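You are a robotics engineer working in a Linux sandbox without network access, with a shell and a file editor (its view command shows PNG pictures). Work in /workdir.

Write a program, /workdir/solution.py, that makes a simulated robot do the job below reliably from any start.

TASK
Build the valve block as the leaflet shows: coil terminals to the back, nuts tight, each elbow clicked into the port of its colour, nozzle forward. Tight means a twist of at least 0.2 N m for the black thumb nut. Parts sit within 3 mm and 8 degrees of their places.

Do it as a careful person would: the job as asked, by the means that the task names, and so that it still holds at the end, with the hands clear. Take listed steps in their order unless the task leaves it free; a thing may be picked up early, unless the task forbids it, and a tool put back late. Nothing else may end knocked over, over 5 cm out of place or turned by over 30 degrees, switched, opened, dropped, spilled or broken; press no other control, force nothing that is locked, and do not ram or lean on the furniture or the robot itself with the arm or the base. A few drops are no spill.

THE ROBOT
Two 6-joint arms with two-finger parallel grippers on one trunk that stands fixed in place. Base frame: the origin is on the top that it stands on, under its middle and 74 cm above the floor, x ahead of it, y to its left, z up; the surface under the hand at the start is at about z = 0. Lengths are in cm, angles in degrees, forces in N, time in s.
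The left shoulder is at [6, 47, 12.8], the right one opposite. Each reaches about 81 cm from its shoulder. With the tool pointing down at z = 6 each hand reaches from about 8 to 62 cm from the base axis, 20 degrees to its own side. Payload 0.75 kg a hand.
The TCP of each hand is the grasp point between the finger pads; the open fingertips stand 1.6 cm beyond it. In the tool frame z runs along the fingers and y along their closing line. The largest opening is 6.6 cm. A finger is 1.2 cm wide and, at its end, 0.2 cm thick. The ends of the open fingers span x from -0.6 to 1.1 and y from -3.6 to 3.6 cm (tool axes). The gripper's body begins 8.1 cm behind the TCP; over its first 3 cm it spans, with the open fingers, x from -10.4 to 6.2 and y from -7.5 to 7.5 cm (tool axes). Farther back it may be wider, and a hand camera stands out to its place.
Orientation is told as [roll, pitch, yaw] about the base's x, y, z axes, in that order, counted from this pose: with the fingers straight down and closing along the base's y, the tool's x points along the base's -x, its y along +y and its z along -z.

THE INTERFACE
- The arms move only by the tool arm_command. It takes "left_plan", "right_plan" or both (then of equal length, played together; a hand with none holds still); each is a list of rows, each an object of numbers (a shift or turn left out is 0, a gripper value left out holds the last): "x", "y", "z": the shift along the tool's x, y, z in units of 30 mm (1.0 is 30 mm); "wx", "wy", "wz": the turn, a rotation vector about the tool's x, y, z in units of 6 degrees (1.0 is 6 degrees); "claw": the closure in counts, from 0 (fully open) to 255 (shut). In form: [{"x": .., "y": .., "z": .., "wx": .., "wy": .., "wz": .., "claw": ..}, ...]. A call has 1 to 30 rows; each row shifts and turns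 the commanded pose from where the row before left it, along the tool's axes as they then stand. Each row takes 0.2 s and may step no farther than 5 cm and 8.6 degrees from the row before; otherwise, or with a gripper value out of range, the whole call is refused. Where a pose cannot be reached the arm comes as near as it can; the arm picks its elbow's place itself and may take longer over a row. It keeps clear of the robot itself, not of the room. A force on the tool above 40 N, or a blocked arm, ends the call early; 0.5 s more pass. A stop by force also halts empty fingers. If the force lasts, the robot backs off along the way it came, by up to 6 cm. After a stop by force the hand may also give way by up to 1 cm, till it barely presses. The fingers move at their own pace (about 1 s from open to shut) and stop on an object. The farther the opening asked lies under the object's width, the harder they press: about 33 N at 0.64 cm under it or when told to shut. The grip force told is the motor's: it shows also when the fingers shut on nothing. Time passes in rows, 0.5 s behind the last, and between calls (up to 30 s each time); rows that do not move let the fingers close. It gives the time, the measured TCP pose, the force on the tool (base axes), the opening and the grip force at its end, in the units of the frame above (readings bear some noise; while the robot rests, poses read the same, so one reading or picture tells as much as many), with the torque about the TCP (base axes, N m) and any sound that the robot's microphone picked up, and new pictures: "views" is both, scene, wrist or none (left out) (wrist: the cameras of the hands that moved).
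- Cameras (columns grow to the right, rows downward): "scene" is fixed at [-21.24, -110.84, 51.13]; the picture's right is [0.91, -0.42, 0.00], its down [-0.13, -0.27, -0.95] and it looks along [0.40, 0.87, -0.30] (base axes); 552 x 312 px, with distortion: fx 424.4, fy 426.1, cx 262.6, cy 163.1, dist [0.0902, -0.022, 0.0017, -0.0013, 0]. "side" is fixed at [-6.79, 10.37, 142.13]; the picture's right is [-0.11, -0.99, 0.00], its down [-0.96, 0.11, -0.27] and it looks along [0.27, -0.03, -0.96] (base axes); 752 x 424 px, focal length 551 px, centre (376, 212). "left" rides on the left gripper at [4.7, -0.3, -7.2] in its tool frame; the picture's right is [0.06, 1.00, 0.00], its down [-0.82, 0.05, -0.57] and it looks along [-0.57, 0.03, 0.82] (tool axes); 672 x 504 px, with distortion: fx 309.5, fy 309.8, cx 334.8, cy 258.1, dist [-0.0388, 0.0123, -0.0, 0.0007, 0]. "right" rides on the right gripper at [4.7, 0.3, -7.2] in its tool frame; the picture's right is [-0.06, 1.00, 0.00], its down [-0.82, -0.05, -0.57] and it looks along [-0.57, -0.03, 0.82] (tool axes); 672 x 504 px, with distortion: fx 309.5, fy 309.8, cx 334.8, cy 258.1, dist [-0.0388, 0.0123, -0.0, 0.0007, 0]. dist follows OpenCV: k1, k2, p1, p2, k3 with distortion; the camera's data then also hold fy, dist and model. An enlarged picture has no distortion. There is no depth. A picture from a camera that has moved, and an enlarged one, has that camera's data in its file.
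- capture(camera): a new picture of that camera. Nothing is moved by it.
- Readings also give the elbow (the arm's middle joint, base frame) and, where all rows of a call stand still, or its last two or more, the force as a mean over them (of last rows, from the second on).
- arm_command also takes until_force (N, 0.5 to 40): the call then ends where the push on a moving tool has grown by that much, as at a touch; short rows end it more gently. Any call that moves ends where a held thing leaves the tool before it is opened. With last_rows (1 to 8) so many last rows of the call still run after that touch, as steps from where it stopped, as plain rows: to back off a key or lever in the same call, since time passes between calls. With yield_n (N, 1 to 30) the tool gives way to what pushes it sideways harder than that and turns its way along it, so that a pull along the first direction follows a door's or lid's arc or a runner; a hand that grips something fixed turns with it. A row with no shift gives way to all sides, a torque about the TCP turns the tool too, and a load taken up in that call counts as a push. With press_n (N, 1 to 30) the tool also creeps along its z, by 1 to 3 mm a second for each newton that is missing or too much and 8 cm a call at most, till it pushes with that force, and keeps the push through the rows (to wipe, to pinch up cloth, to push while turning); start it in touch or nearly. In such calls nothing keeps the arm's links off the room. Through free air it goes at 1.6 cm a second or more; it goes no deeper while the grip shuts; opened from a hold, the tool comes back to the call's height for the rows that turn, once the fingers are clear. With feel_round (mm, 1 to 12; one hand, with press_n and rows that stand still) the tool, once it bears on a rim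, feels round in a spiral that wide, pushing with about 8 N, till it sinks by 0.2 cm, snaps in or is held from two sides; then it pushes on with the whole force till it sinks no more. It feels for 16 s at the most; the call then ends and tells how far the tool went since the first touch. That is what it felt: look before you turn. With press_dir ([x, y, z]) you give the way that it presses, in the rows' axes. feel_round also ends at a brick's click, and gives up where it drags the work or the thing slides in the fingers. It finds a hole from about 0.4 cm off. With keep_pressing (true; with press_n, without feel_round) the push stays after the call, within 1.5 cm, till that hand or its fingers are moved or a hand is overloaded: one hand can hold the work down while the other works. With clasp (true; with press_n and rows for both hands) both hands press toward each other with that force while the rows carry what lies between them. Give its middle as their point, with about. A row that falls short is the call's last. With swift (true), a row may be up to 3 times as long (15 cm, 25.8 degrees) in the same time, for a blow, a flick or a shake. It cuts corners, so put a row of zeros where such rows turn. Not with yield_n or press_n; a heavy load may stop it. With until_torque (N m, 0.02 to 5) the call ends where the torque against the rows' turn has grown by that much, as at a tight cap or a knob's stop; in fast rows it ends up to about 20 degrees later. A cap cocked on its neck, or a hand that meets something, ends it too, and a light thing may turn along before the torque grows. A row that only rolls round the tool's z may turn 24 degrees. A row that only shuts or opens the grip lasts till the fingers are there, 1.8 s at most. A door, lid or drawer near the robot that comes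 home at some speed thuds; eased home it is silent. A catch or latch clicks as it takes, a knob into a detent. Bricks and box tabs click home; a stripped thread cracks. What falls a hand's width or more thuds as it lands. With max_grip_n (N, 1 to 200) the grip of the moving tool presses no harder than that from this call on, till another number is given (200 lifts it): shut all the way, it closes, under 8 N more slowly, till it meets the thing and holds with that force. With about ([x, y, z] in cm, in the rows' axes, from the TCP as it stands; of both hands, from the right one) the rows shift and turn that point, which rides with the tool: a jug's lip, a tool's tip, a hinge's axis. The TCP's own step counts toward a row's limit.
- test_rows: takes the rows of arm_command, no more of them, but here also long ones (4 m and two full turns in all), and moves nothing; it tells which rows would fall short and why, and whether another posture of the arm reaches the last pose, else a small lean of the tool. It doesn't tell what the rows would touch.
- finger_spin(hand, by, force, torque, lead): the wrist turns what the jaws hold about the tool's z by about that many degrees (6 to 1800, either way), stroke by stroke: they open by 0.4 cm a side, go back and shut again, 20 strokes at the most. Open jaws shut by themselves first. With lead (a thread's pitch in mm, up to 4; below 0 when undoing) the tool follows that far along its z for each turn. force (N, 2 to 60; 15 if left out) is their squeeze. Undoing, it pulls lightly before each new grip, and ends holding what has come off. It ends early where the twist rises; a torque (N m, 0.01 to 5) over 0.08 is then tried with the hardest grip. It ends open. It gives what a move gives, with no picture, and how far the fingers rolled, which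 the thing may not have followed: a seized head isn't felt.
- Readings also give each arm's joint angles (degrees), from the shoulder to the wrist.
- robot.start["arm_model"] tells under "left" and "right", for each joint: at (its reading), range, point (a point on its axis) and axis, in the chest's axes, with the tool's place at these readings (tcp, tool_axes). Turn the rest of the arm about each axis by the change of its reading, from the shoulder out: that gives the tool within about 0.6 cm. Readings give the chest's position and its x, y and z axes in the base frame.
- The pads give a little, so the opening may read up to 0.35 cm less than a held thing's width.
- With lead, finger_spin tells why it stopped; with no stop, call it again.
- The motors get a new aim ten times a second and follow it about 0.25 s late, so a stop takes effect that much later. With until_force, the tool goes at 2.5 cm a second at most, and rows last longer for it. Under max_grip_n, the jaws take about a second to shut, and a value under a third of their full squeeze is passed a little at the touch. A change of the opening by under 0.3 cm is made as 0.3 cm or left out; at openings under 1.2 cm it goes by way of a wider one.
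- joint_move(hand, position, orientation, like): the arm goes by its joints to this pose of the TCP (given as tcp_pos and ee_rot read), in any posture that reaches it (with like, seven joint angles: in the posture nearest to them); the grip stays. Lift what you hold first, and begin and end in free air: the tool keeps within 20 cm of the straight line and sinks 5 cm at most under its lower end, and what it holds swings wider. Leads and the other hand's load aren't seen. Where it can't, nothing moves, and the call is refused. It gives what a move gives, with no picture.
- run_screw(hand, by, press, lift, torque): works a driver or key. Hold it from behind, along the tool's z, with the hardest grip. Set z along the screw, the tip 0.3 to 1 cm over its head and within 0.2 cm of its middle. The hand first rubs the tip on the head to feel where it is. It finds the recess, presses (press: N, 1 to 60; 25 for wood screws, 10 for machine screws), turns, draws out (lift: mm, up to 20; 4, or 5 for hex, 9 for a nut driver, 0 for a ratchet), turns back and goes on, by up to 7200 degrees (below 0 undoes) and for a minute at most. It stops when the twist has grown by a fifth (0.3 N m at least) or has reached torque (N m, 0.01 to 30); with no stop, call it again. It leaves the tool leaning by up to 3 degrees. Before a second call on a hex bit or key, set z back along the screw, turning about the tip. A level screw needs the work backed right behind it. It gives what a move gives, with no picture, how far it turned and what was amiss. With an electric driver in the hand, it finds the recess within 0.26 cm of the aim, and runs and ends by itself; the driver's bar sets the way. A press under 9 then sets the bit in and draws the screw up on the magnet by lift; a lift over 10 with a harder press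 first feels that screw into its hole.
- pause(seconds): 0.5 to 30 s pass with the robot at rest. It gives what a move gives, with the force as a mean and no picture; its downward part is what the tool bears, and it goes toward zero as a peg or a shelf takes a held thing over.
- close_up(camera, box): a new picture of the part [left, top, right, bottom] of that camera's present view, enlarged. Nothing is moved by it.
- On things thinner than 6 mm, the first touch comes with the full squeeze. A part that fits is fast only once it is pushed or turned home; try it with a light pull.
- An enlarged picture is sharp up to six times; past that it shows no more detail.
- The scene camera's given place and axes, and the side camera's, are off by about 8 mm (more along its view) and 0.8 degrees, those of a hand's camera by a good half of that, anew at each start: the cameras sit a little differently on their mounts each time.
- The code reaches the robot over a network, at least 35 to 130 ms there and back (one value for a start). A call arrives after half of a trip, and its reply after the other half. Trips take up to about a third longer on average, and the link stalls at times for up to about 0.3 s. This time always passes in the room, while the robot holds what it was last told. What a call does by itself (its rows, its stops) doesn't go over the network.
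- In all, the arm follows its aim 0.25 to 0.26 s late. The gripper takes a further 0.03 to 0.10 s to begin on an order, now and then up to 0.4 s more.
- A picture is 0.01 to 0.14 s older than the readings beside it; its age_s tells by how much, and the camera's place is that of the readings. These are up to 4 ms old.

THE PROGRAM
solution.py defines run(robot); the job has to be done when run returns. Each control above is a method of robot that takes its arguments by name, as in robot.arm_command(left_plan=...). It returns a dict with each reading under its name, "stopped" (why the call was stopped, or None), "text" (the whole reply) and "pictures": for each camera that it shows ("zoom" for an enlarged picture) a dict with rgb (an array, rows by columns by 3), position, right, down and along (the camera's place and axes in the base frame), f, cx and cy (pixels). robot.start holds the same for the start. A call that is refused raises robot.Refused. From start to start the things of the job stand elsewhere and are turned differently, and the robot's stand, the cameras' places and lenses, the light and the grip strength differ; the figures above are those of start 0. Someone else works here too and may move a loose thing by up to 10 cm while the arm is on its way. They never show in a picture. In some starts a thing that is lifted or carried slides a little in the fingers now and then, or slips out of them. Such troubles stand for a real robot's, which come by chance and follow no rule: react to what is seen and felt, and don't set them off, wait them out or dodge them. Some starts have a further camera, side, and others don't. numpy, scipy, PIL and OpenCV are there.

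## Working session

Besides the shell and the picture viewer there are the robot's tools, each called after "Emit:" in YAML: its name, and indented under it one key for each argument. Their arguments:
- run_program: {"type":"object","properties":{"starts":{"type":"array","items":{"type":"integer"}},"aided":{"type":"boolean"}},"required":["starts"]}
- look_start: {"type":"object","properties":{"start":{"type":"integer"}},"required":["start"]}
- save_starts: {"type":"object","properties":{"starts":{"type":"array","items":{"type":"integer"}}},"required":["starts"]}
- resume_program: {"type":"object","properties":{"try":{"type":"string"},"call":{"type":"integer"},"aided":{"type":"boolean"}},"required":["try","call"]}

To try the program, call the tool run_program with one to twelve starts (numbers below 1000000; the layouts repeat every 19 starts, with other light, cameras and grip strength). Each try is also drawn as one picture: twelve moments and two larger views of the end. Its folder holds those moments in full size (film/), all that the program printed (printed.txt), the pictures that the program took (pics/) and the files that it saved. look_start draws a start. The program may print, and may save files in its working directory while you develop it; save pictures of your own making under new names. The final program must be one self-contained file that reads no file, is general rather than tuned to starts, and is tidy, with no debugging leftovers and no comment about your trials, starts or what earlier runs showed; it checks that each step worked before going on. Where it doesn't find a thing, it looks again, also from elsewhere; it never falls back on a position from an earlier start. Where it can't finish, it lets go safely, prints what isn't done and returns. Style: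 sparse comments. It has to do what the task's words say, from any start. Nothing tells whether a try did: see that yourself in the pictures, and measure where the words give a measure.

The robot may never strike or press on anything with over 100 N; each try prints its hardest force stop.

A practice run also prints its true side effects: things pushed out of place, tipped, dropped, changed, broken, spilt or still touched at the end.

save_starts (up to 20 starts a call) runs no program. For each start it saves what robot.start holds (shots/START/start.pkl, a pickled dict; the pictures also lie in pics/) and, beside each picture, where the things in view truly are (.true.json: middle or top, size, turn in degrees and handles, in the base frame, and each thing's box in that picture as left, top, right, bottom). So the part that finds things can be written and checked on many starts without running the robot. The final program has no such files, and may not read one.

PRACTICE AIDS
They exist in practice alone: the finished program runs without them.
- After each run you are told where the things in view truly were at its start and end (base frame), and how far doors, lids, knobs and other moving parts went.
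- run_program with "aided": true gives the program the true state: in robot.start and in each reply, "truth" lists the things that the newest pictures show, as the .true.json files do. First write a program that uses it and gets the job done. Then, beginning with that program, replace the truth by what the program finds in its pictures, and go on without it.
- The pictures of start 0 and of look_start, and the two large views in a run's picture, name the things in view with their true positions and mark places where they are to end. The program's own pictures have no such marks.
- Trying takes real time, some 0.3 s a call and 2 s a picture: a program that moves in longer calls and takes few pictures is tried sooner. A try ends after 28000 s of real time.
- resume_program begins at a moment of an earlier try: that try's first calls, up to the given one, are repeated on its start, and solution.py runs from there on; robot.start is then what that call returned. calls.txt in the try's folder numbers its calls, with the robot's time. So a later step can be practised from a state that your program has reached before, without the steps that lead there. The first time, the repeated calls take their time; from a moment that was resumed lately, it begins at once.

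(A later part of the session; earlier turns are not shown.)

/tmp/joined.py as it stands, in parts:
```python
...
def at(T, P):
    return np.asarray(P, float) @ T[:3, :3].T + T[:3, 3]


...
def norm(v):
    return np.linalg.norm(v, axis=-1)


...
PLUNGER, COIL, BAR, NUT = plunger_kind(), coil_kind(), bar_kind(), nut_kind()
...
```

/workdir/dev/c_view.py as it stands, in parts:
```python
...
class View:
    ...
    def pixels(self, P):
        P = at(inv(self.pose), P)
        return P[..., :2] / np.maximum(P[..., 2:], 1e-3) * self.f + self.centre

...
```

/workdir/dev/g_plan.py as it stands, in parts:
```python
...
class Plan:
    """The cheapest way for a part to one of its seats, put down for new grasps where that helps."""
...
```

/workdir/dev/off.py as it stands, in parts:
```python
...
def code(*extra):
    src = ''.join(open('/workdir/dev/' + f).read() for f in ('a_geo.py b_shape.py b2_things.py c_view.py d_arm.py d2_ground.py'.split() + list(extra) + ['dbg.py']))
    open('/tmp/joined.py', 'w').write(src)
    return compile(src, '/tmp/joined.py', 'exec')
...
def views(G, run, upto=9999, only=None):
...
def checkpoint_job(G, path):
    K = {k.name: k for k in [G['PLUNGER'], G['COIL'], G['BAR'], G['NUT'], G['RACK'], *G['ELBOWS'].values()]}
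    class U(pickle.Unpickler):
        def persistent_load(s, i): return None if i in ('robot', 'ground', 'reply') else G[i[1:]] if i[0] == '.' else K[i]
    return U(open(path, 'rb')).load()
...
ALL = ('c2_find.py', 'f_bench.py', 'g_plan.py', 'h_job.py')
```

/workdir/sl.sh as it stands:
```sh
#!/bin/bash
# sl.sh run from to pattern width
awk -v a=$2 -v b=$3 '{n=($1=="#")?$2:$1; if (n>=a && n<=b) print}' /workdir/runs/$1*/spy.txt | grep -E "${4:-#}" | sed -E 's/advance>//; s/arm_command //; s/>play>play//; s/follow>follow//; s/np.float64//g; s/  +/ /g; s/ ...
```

```bash
cd /workdir; cp dev/bak/solution_051.py solution.py; cat runs/054_start44/printed.txt | tail -5; tail -4 runs/054_start44/spy.txt | cut -c1-200; free -m | head -2; for s in 41 42 43 44 45 46 47 48; do echo == $s; ./sl.sh 054_start$s 0 9999 'LANDED|stray|TROUBLE|gone' 118 | grep -v 'TROUBLE drop' | sed 's/ # //; s/TROUBLE //; s/ brings the .*//' | head -11; done
```

```text
213 294.5 build>fit_all>attempt>advance>next_part>inspect>view>travel>follow>follow>play>play arm_command {'left_plan': 9} [32.55, 11.93, 10.75] [-3.3, 14.6, -36.9] [-4.4, 5.4, -1.5] 6.59 
214 None build>fit_all>attempt>advance>next_part>inspect>view>look>look capture {'camera': 'left'} 
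215 None build>fit_all>attempt>advance>next_part>inspect>look>look close_up {'camera': 'left'} 
   # 215 inspect plunger [32.44 12.76  0.5 ] 0.73/0.67/0.0 0.64/0.46/0.0 0.38/0.27/0.0 0.21/0.32/0.0 0.19/0.28/0.0 0.13/0.28/0.0 0.13/0.18/0.0 0.08/0.19/0.0 0.08/0.13/0.0 [ 0.12 -0.05 -0.03 -0.    0.0
               total        used        free      shared  buff/cache   available
Mem:            3984         412        3054          13         781        3572
== 41
189 LANDED plunger [ 1.72 -2.93 4.4 ] tilt 0 yaw -29.0
207 no grasp
211 no grasp
214 gone plunger [47.68 21.48 1.38]
220 gone plunger [51.28 18.72 0.5 ]
227 no grasp
282 no grasp
288 no grasp
343 no grasp
400 no grasp
457 no grasp
== 42
161 LANDED plunger [5.98 3.76 0.5 ] tilt 90 yaw -119.0
917 LANDED blue elbow [-7.52 -7.14 1.7 ] tilt 180 yaw -100.0
932 no grasp
936 no grasp
993 no grasp
1050 no grasp
1156 no grasp
1256 the blue elbow is out of sight or out of reach
1354 the blue elbow is out of sight or out of reach
1452 the blue elbow is out of sight or out of reach
1452 gave up on the blue elbow: the blue elbow is out of sight or out of reach
== 43
164 LANDED plunger [8.46 1.11 1.4 ] tilt 91 yaw -92.0
207 no grasp
211 no grasp
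265 gone plunger [ 40.56 -44.12 1.38]
274 no grasp
328 gone plunger [ 40.64 -44.12 1.38]
345 the fingers did not get the plunger
401 gone plunger [ 40.64 -44.2 1.38]
409 gone plunger [24.96 20.28 0.5 ]
416 no grasp
470 gone plunger [ 40.64 -44.2 1.38]
== 44
135 LANDED plunger [6.51 2.48 0.5 ] tilt 90 yaw 145.0
== 45
103 LANDED plunger [-0.88 4.78 3.5 ] tilt 90 yaw -16.0
198 no grasp
203 gone plunger [ 46.04 -48.04 1.38]
210 no grasp
214 no grasp
218 gone plunger [41.96 0.92 1.38]
229 gone plunger [43.84 -3.2 0.5 ]
236 no grasp
240 no grasp
291 stray plunger 0.52 [-0.88 4.73 3.53] [ 75.4 61.02 -85.97]
503 gone bar [19.16 -0.06 0.45]
== 46
129 LANDED plunger [ 8.87 10.27 0.5 ] tilt 90 yaw -55.0
418 LANDED bar [-3.24 2.69 3.5 ] tilt 180 yaw -91.0
437 stray bar 0.4 [-3.2 2.7 3.44] [-0.22 -2.23 -0.68]
732 the nut does not get tight
815 the nut does not get tight
908 the nut does not get tight
1000 the nut does not get tight
1000 the nut does not get tight
== 47
165 LANDED plunger [-3.33 -2.25 4.4 ] tilt 0 yaw 81.0
182 stray plunger 0.37 [-4.33 -8.82 2.27] [ 62.02 77.49 -78.96]
182 no grasp
185 gone plunger [ 21.92 -13.87 2.27]
227 gone plunger [ 31.88 -23. 1.38]
233 gone plunger [ 32.64 -23.48 0.5 ]
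239 gone plunger [ 32.56 -23.48 0.5 ]
245 gone plunger [ 32.56 -23.48 0.5 ]
251 gone plunger [ 32.56 -23.4 0.5 ]
257 gone plunger [ 32.56 -23.48 0.5 ]
263 gone plunger [ 32.6 -23.52 0.5 ]
== 48
103 LANDED plunger [-1.1 7.84 4.4 ] tilt 0 yaw 122.0
213 no grasp
217 no grasp
266 stray plunger 0.43 [-0.97 7.73 4.29] [ 1.54 -1.11 -1.94]
423 LANDED coil [-2.78 -5.35 4.7 ] tilt 90 yaw -118.0
446 stray coil 0.5 [-2.64 -5.37 4.66] [-21.83 -87.67 -21.37]
525 LANDED bar [-3.45 -0.04 3.5 ] tilt 180 yaw -98.0
544 stray bar 0.36 [-3.32 -0.04 3.45] [ -4.72 0.57 171.97]
```

```bash
cd /workdir/dev; cat > t43.py <<'E'
from off import *
import resource
exec(code(*ALL))
d='/workdir/runs/054_start44';n=max(int(os.path.basename(p)[2:-4]) for p in glob.glob(d+'/cp*.pkl'))
job=checkpoint_job(globals(),d+'/cp%d.pkl'%n);b=job.bench
th=min([t for t in b.loose if t.kind is PLUNGER],key=lambda t:norm(t.middle-(32.4,12.7,.5)));print(th.middle,b.tumbled)
t0=time.time();p=Plan(job.arms,b,th,[],False);print(p.cost,len(p.places),len(p.choices),time.time()-t0,resource.getrusage(0).ru_maxrss//1000,'MB')
E
python3 t43.py; cd ..; ./sl.sh 054_start43 200 420 'inspect|pick.*#|# [0-9]+ pick|TROUBLE' 110 | head -14; ./sl.sh 054_start46 516 740 '#' 130 | head -24
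```

```text
[32.48 12.76  0.5 ] True
26.285404794820806 342 230 44.067193031311035 734 MB
204 None build>fit_all>attempt>next_part>inspect>view>travel>route test_rows {'left_plan': 9} every row is in 
205 299.5 build>fit_all>attempt>next_part>inspect>view>travel> {'left_plan': 13} [32.29, 21.59, 9.98] [1.5, 10
206 None build>fit_all>attempt>next_part>inspect>view>look>look capture {'camera': 'left'} 
207 None build>fit_all>attempt>next_part>inspect>look>look close_up {'camera': 'left'} 
 # 207 inspect plunger [32.48 23.48 0.5 ] 0.59/0.43/0.0 0.56/0.35/0.0 0.29/0.29/0.0 0.19/0.19/0.0 0.17/0.21/0.
 # 207 TROUBLE no grasp brings the plunger to its seat
208 None build>fit_all>attempt>next_part>inspect>view>travel>route test_rows {'left_plan': 9} every row is in 
209 306.0 build>fit_all>attempt>next_part>inspect>view>travel> {'left_plan': 20} [34.23, 39.87, 10.56] [0.1, 1
210 None build>fit_all>attempt>next_part>inspect>view>look>look capture {'camera': 'left'} 
211 None build>fit_all>attempt>next_part>inspect>look>look close_up {'camera': 'left'} 
 # 211 inspect plunger [32.48 41.32 0.5 ] 0.49/0.44/0.0 0.43/0.36/0.0 0.28/0.58/0.0 0.22/0.22/0.0 0.21/0.29/0.
 # 211 TROUBLE no grasp brings the plunger to its seat
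261 None build>fit_all>attempt>next_part>inspect>view>use>park>travel>route test_rows {'left_plan': 9} every r
262 477.5 build>fit_all>attempt>next_part>inspect>view>use>park>travel> {'left_plan': 16} [23.72, 37.6, 28.07]
 # 516 TROUBLE drop nut
 # 524 === checkpoint nut
 # 528 inspect nut [ 26.2 -31.69 0.75] 0.79/0.67/0.0 [ 0.02 0.09 -0.04 -0.04 0.36 6.38 0.03]
 # 530 pick right cost 0.81 tilt 0.37 width 2.6 4.4 True True
 # 531 hover 0.58 [-0.05 -0.1 -0.06 -0.29 0.02 -0.06 0.03]
 # 535 gripped [-0.14 0.09 0. -0.24 -0.25 -0.08] 2.63 2.6 [1.7 0.5 5. ]
 # 537 slid? 0.48 0.48 [-0.09 -0. 0.13 -0.16 0.78 0.01]
 # 537 in hand 0.48 [-0.09 -0. 0.13 -0.16 0.78 0.01 0.01]
 # 539 put final [ 26.92 -14.58 7.4 ] 1 0.0
 # 540 slid? 0.47 0.47 [-0.03 0. 0.06 -0.21 0. -0.12]
 # 540 in hand 0.47 [-0.03 0. 0.06 -0.21 0. -0.12 0.01]
 # 541 target 0.96 209 [ 0.03 -0. 0.01 -0.03 -0.02 -0.11 -0. ]
 # 556 INSERTED 0: 1.2 0.0 -0.10 -1.4 F-0; 0: 1.4 0.5 -0.32 -4.1 F2; 0: 0.2 0.2 -0.42 -4.2 F9; 1: 0.7 0.8 -0.15 -4.2 F12; 2: 0.9 1
 # 559 released 4.03 [ 0.7 -1.1 -3.1]
 # 560 target 0.92 151 [-0.03 0.01 0.02 -0.06 -0.2 -0.25 -0. ]
 # 560 left nut 0.42 [-0.39 3.26] [-0.06 -0.03 -0.39 -0.64 0.39 3.26 0.01] [0.42 0.07]
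 # 560 === checkpoint nut
 # 564 inspect nut [ -1.8 -28.51 0.75] 0.85/0.74/0.0 [ 0. 0.03 -0.02 -0.23 -0.27 8.89 0.02]
 # 566 pick right cost 11.25 tilt 39.78 width 2.6 4.4 True True
 # 567 hover 0.77 [ 0. 0.01 -0.02 0.14 -0.75 -0.03 0.01]
 # 570 gripped [-0.1 -0.01 -0.03 -0.11 -0.2 0.2 ] 2.63 2.6 [-0.5 1.2 1.4]
 # 572 in hand 0.71 [-0.09 -0. 0.04 -0.25 -0.32 -0.19 0. ]
 # 574 put final [26.89 4.62 7.4 ] 1 0.0
 # 575 in hand 0.69 [-0.01 0. 0.01 -0.33 -0.71 -0.11 0. ]
```

```bash
cd /workdir; ./sl.sh 054_start43 328 346 '# ' 120 | head -5; python3 - <<'E'
from PIL import Image,ImageDraw
import glob
L=[('46',528),('46',564),('46',531),('46',567),('43',207),('42',932),('41',227)]
n=max(int(p[-7:-4]) for p in glob.glob('runs/054_start43/v33?.jpg'));L.append(('43',n))
o=Image.new('RGB',(1400,524))
for i,(r,n) in enumerate(L):
    im=Image.open('runs/054_start%s/v%03d.jpg'%(r,n)).resize((350,262));ImageDraw.Draw(im).text((3,3),'%s %d'%(r,n),fill=(255,255,0));o.paste(im,(i%4*350,i//4*262))
o.save('/tmp/a.png')
E
```

```text
 # 328 gone plunger [ 40.64 -44.12 1.38]
 # 335 inspect plunger [ 32.28 -31.88 0.5 ] 0.48/0.30/0.0 0.46/0.31/0.0 0.43/0.66/0.0 0.24/0.23/0.0 0.24/0.21/0.0 0.14/0
 # 337 pick right cost 1.2 tilt 5.26 width 1 2.8 True True
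 # 338 hover 0.31 [ 0.25 0.17 -0.2 -0.47 -0.75 7.66 0.1 ]
 # 343 gripped [-0.03 0.03 -0.26 0.04 -0.14 -0.41] 0.0 1 [-3.1 -1.4 0.3]
```

View /tmp/a.png

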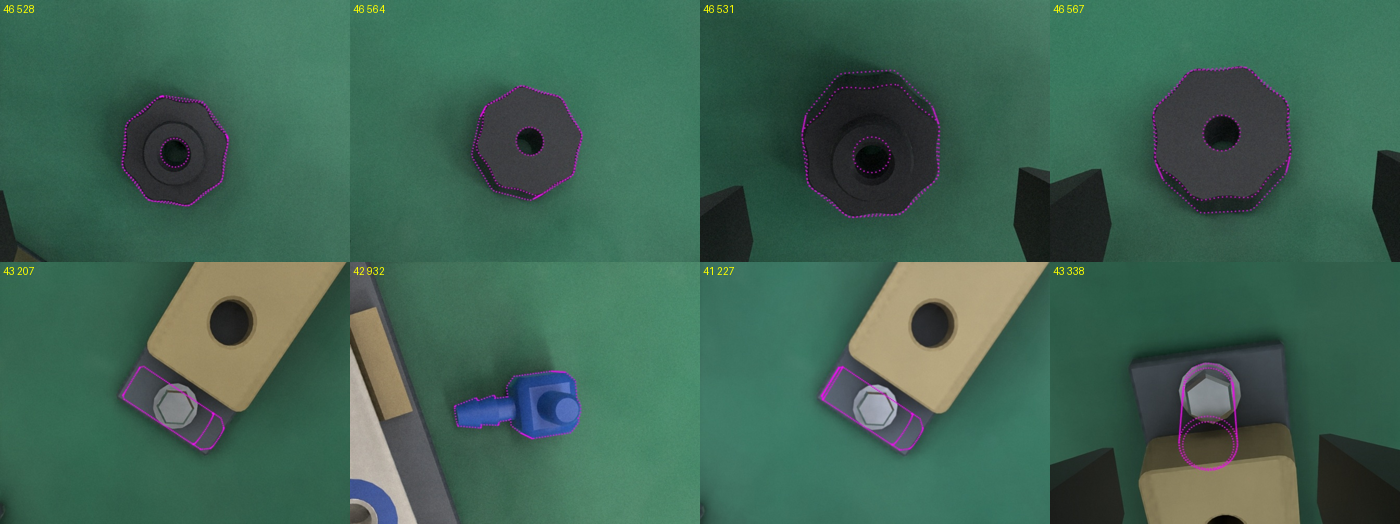

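```bash
cd /workdir/dev; cat > /tmp/v.py <<'E'
from off import *
exec(code(*ALL))
job=checkpoint_job(globals(),'/workdir/runs/050_start5/drop272.pkl');b=job.bench
V=views(globals(),'050_start5/',284,(272,279,284));ims=[]
for n,v in V.items():
    u=v.pixels(at(b.block,(-7.62,4.17,1.4))).astype(int);a=np.pad(v.raw,((60,60),(60,60),(0,0)))[u[1]:u[1]+120,u[0]:u[0]+120];ims.append(cv2.resize(a,(300,300),interpolation=cv2.INTER_CUBIC))
u=V[279].pixels([t for t in b.built if t.kind is COIL][0].middle).astype(int);a=np.pad(V[279].raw,((60,60),(60,60),(0,0)))[u[1]:u[1]+120,u[0]:u[0]+120];ims.append(cv2.resize(a,(300,300),interpolation=cv2.INTER_CUBIC))
cv2.imwrite('/tmp/a.png',np.hstack(ims)[...,::-1])
E
PYTHONPATH=. python3 /tmp/v.py; cd ..; ./sl.sh 054_start45 500 900 'LANDED|stray|TROUBLE|gone' 118 | head -6;  ./sl.sh 054_start47 165 1030 'LANDED|stray|TROUBLE' 118 | tail -8
```

```text
 # 503 gone bar [19.16 -0.06 0.45]
 # 527 LANDED bar [-2.79 -0.41 3.5 ] tilt 180 yaw -88.0
 # 527 TROUBLE drop bar
 # 644 TROUBLE the bar is out of sight or out of reach
 # 742 TROUBLE the bar is out of sight or out of reach
 # 840 TROUBLE the bar is out of sight or out of reach
 # 315 stray plunger 0.37 [-3.17 -2.46 4.33] [-0.02 -0.13 2.69]
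 # 476 TROUBLE the coil slipped out of the fingers
 # 871 LANDED yellow elbow [-2.72 0.64 4.7 ] tilt 0 yaw -81.0
 # 871 TROUBLE drop yellow elbow
 # 891 stray yellow elbow 0.59 [-2.64 0.6 4.59] [ 1.57 3.27 10.32]
 # 984 LANDED green elbow [-10.53 -3.63 1.6 ] tilt 90 yaw -134.0
 # 984 TROUBLE drop green elbow
 # 1020 TROUBLE the green elbow is not where it was putTraceback (most recent call last):
  File "/tmp/v.py", line 2, in <module>
    exec(code(*ALL))
    ~~~~^^^^^^^^^^^^
  File "/tmp/joined.py", line 5, in <module>
    import cv2
ModuleNotFoundError: No module named 'cv2'
```

View /tmp/a.png

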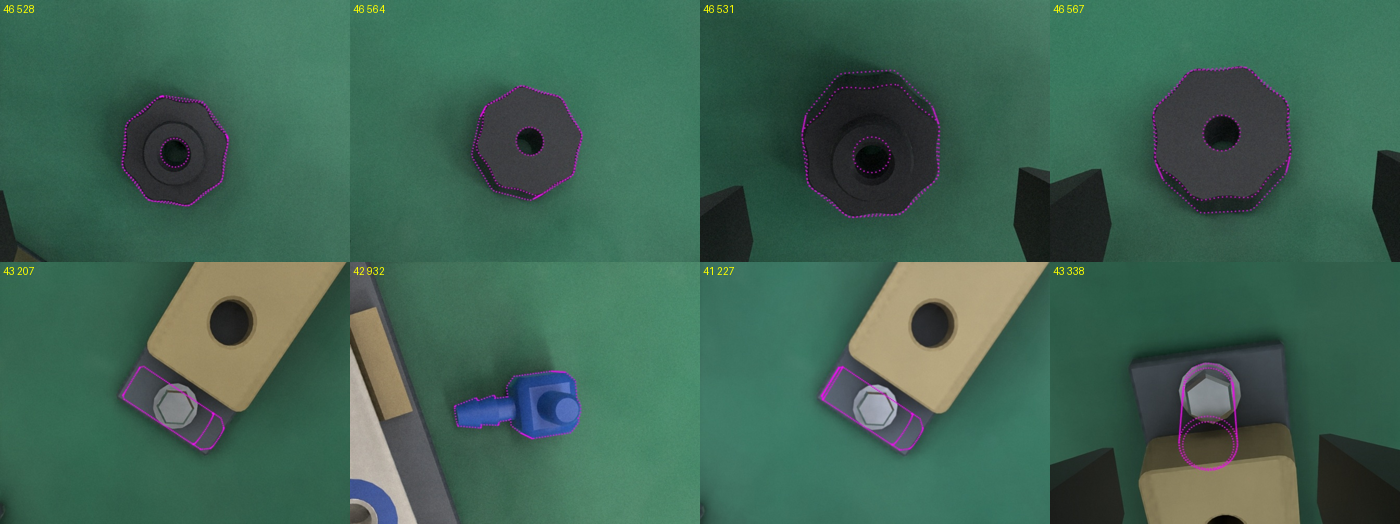

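```bash
cd /workdir/dev; cp /tmp/v.py tv.py; python3 tv.py
```

```text
(no output)
```

View /tmp/a.png

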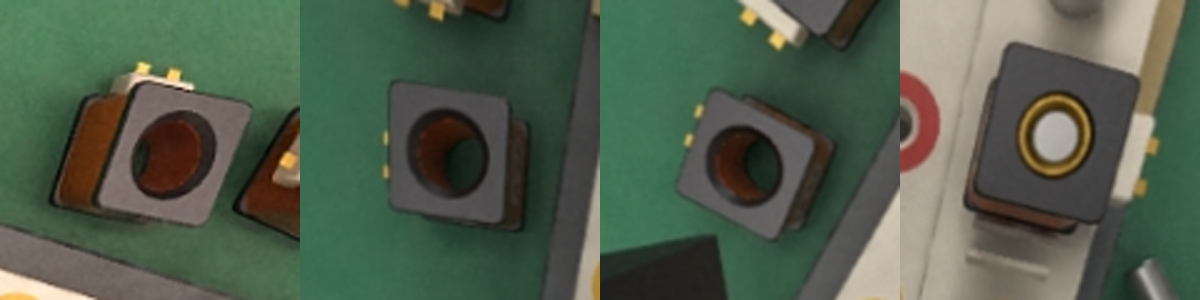

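```bash
cd /workdir/dev; ls; wc -l a_geo.py b_shape.py b2_things.py c_view.py c2_find.py d_arm.py d2_ground.py f_bench.py g_plan.py h_job.py; cmp bak/solution_051.py ../solution.py && echo same
```

```text
a_geo.py
b2_things.py
b_shape.py
ba1.pkl
ba1.py
ba2.pkl
ba2.py
ba3.py
bak
bak2
c2_find.py
c3_stray.py
c_view.py
cal.pkl
cal1.py
d2_ground.py
d_arm.py
dbg.py
dims.py
dims2.py
e1.py
e2.py
e3.py
e4.py
e_data.py
e_probe.py
ed.py
f_bench.py
found.pkl
found0.pkl
found1.pkl
found10.pkl
found11.pkl
found12.pkl
found13.pkl
found14.pkl
found15.pkl
found16.pkl
found17.pkl
found18.pkl
found2.pkl
found3.pkl
found4.pkl
found5.pkl
found6.pkl
found7.pkl
found8.pkl
found9.pkl
g_plan.py
h_job.py
kin.py
mk.sh
off.py
opt.json
sight.pkl
spy.py
strip.py
t1.py
t10.py
t11.py
t12.py
t13.py
t14.py
t15.py
t16.py
t17.py
t18.py
t19.py
t2.py
t20.py
t21.py
t22.py
t23.py
t24.py
t25.py
t26.py
t27.py
t28.py
t29.py
t3.py
t30.py
t31.py
t32.py
t33.py
t34.py
t35.py
t36.py
t37.py
t38.py
t39.py
t4.py
t40.py
t41.py
t42.py
t43.py
t5.py
t6.py
t7.py
t8.py
t9.py
tv.py
vis0.py
x1.py
x10.py
x11.py
x2.py
x3.py
x4.py
x5.py
x6.py
x7.py
x8.py
x9.py
  136 a_geo.py
   82 b_shape.py
  163 b2_things.py
  199 c_view.py
  106 c2_find.py
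  266 d_arm.py
   45 d2_ground.py
  180 f_bench.py
  129 g_plan.py
  509 h_job.py
 1815 total
same
```

```bash
cd /workdir/dev; cat g_plan.py
```

```text
# ---------------------------------------------------------------- choosing grasps

class Place:
    """A pose to let go of a part in. It lies `depth` down a hole or pin of the fixture, and then falls by `drop`."""

    def __init__(self, pose, fixture=None, depth=0.0, drop=0.0, lean=52, cost=0.0, final=False, near=False):
        self.pose, self.fixture, self.depth, self.drop = pose, fixture, depth, drop
        self.lean, self.cost, self.final, self.near = lean, cost, final, near


def column(things, name):
    return np.array([getattr(thing, name) for thing in things])


class Plan:
    """The cheapest way for a part to one of its seats, put down for new grasps where that helps."""

    def __init__(self, arms, bench, thing, used, direct):
        self.arms, self.bench, self.thing, self.kind, self.used = arms, bench, thing, thing.kind, used
        self.ground, self.seats = bench.ground(thing), bench.vacancies(thing.kind)
        self.firm = [grasp for grasp in self.kind.grasps if grasp.lifts]
        self.consider(self.seats, self.firm)
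        if self.cost > 7 and not direct:
            self.consider(self.seats + self.stops(), self.firm)
        if self.cost > 25 and not direct:
            shifts = list(self.shifts()) if self.kind is BAR else []
            self.consider(self.places + shifts, self.firm + list(self.slanting()))

    def slanting(self):
        """Grasps for a part that lies awkwardly: they lean sideways, and stay high enough to clear the mat."""
        for grasp, slant in itertools.product(self.kind.grasps, (0, 6, -6, 12, -12)):
            H = self.thing.pose @ grasp.hand @ frame(PAD, rx(slant)) @ frame(-PAD)
            lift = max(0.05 - at(H, hand_points(grasp.width + 1)[0])[:, 2].min(), 0) if H[2, 2] < -0.6 else np.inf
            if lift < 0.45:
                cost = grasp.cost + abs(slant) / 3 + 5 * lift + 4 * grasp.lifts
                yield Grasp(self.kind, inv(self.thing.pose) @ raised(H, lift), grasp.width, cost, grasp.lifts, False)

    def shifts(self):
        """Places that the part can be dragged to, straight over bare mat."""
        start, middle = self.thing.pose, frame(self.thing.middle)
        for dx, dy, yaw in itertools.product(range(-8, 9, 4), range(-8, 9, 4), range(-40, 41, 20)):
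            end = frame((dx, dy, 0)) @ middle @ frame(R=rz(yaw)) @ inv(middle) @ start
            if self.clear([between(start, end, t) for t in (0.2, 0.4, 0.6, 0.8)], 1) and self.clear([end], 2):
                yield Place(end, cost=4 + norm([dx, dy, yaw / 5]) / 4, near=True)

    def clear(self, poses, level):
        rim = np.vstack([self.kind.points, along(self.kind.points, 1)[0]])
        return all(self.ground.height(level, at(T, rim)).max() == 0 for T in poses)

    def costs(self, places, grasps, leeway=0):
        """For each arm, place, twin pose of the part and grasp: what it costs to work there."""
        hands = (column(places, 'pose')[:, None] @ self.kind.twins)[:, :, None] @ column(grasps, 'hand')
        leans, finals, near, depths = (column(places, name)[:, None, None]
                                       for name in ('lean', 'final', 'near', 'depth'))
        unturned = np.arange(len(self.kind.twins))[:, None] == 0
        tilt = np.degrees(np.arccos(np.clip(-hands[..., 2, 2], -1, 1)))
        allowed = np.where(column(grasps, 'lifts'), column(grasps, 'square') | (depths == 0), near & unturned)
        allowed = allowed & (tilt < leans + leeway)
        openings = np.broadcast_to(column(grasps, 'width') + np.where(finals, 0.4, 1.0), tilt.shape)
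        costs = np.full((len(self.arms),) + tilt.shape, np.inf)
        for opening in np.unique(openings[allowed]):
            chosen = allowed & (openings == opening)
            H = hands[chosen]
            cost = np.array([np.max([arm.strain(T) for T in (H, H @ BACK, raised(H, 2))], 0) for arm in self.arms])
            for i in np.array_split(np.flatnonzero(np.isfinite(cost).any(0)), len(H) // 2000 + 1):
                cost[:, i] += np.maximum(self.ground.cramp(H[i], opening), self.ground.cramp(H[i] @ BACK, opening))
            costs[:, chosen] = cost + (tilt[chosen] / 25) ** 2
        return costs + finals * (1 + hands[..., 0, 0])

    def consider(self, places, grasps):
        takes = self.costs([Place(self.thing.pose, near=True)], grasps)[:, 0]
        takes += 3 * np.array([[[self.used.count((arm, grasp)) for grasp in grasps]] for arm in self.arms])
        firm, finals = column(grasps, 'square'), column(places, 'final')
        useful = firm | np.isfinite(takes).any((0, 1))
        self.places, self.choices = places, list(itertools.compress(grasps, useful))
        table = self.costs(places, self.choices).min(2) + column(self.choices, 'cost')
        self.values = np.where(finals, column(places, 'cost'), np.inf)
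        for _ in range(4):
            onward = (table + self.values[:, None]).min(1, keepdims=True)
            self.values = np.where(finals, 0, (table + onward)[..., firm[useful]].min((0, 2))) + column(places, 'cost')
        self.totals = takes[..., useful] + onward

    @property
    def cost(self):
        return self.totals.min()

    def stops(self, drop=0.0):
        """Bare spots of the mat, and holes, where the part can be put down on its way."""
        kind, spots = self.kind, []
        rests = [(rest, odd) for look in kind.looks[:1 + self.bench.tumbled] for rest, odd in look.rests[:3]]
        for spot in sorted(itertools.product(range(14, 46, 2), range(-36, 37, 2)), key=lambda p: abs(p[1])):
            if all(norm(np.subtract(spot, other)) > 7 for other in spots) and self.bench.bare(self.ground, spot, 3.5):
                spots.append(spot)
        stops = [Place(frame((*spot, drop), rz(yaw)) @ rest, drop=drop, cost=4 + 40 * odd)
                 for spot in spots for rest, odd in rests
                 for yaw in range(0, 360 // len(kind.twins) if rest[2, 2] > 0.9 else 360, 30)]
        stops = [stop for stop in stops if self.clear([stop.pose], 2)]
        if kind in ELBOWS.values():
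            others = [thing.middle for thing in self.bench.loose + self.bench.built if thing is not self.thing]
            stops += [place for place in self.bench.holes(kind)
                      if all(norm(place.pose[:2, 3] - other[:2]) > 2.5 for other in others)]
        return stops

    def grasps(self):
        """The best grasps, in turn: the arm, the part's twin pose and the grasp."""
        totals = self.totals.copy()
        for _ in range(40):
            a, t, g = best = np.unravel_index(np.argmin(totals), totals.shape)
            if np.isfinite(totals[best]):
                totals[best] = np.inf
                yield self.arms[a], self.thing.pose @ self.kind.twins[t], self.choices[g]
        raise Trouble('no grasp brings the %s to its seat' % self.kind.name)

    def destinations(self, arm, seats=True):
        """The best places for the part as it lies in the hand, in turn, and its pose at each."""
        for drop in None, 0, 0.6:
            if drop is not None:
                self.consider(self.seats + self.stops(drop), self.firm)
            costs = self.costs(self.places, [arm.load], 8)[self.arms.index(arm), ..., 0]
            costs += self.values[:, None].clip(max=99)
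            costs[column(self.places, 'final') & (not seats)] = np.inf
            for _ in range(8):
                i, t = best = np.unravel_index(np.argmin(costs), costs.shape)
                if np.isfinite(costs[best]):
                    costs[best] = np.inf
                    yield self.places[i], self.places[i].pose @ self.kind.twins[t]
        raise Trouble('there is nowhere to put the %s' % self.kind.name)
```

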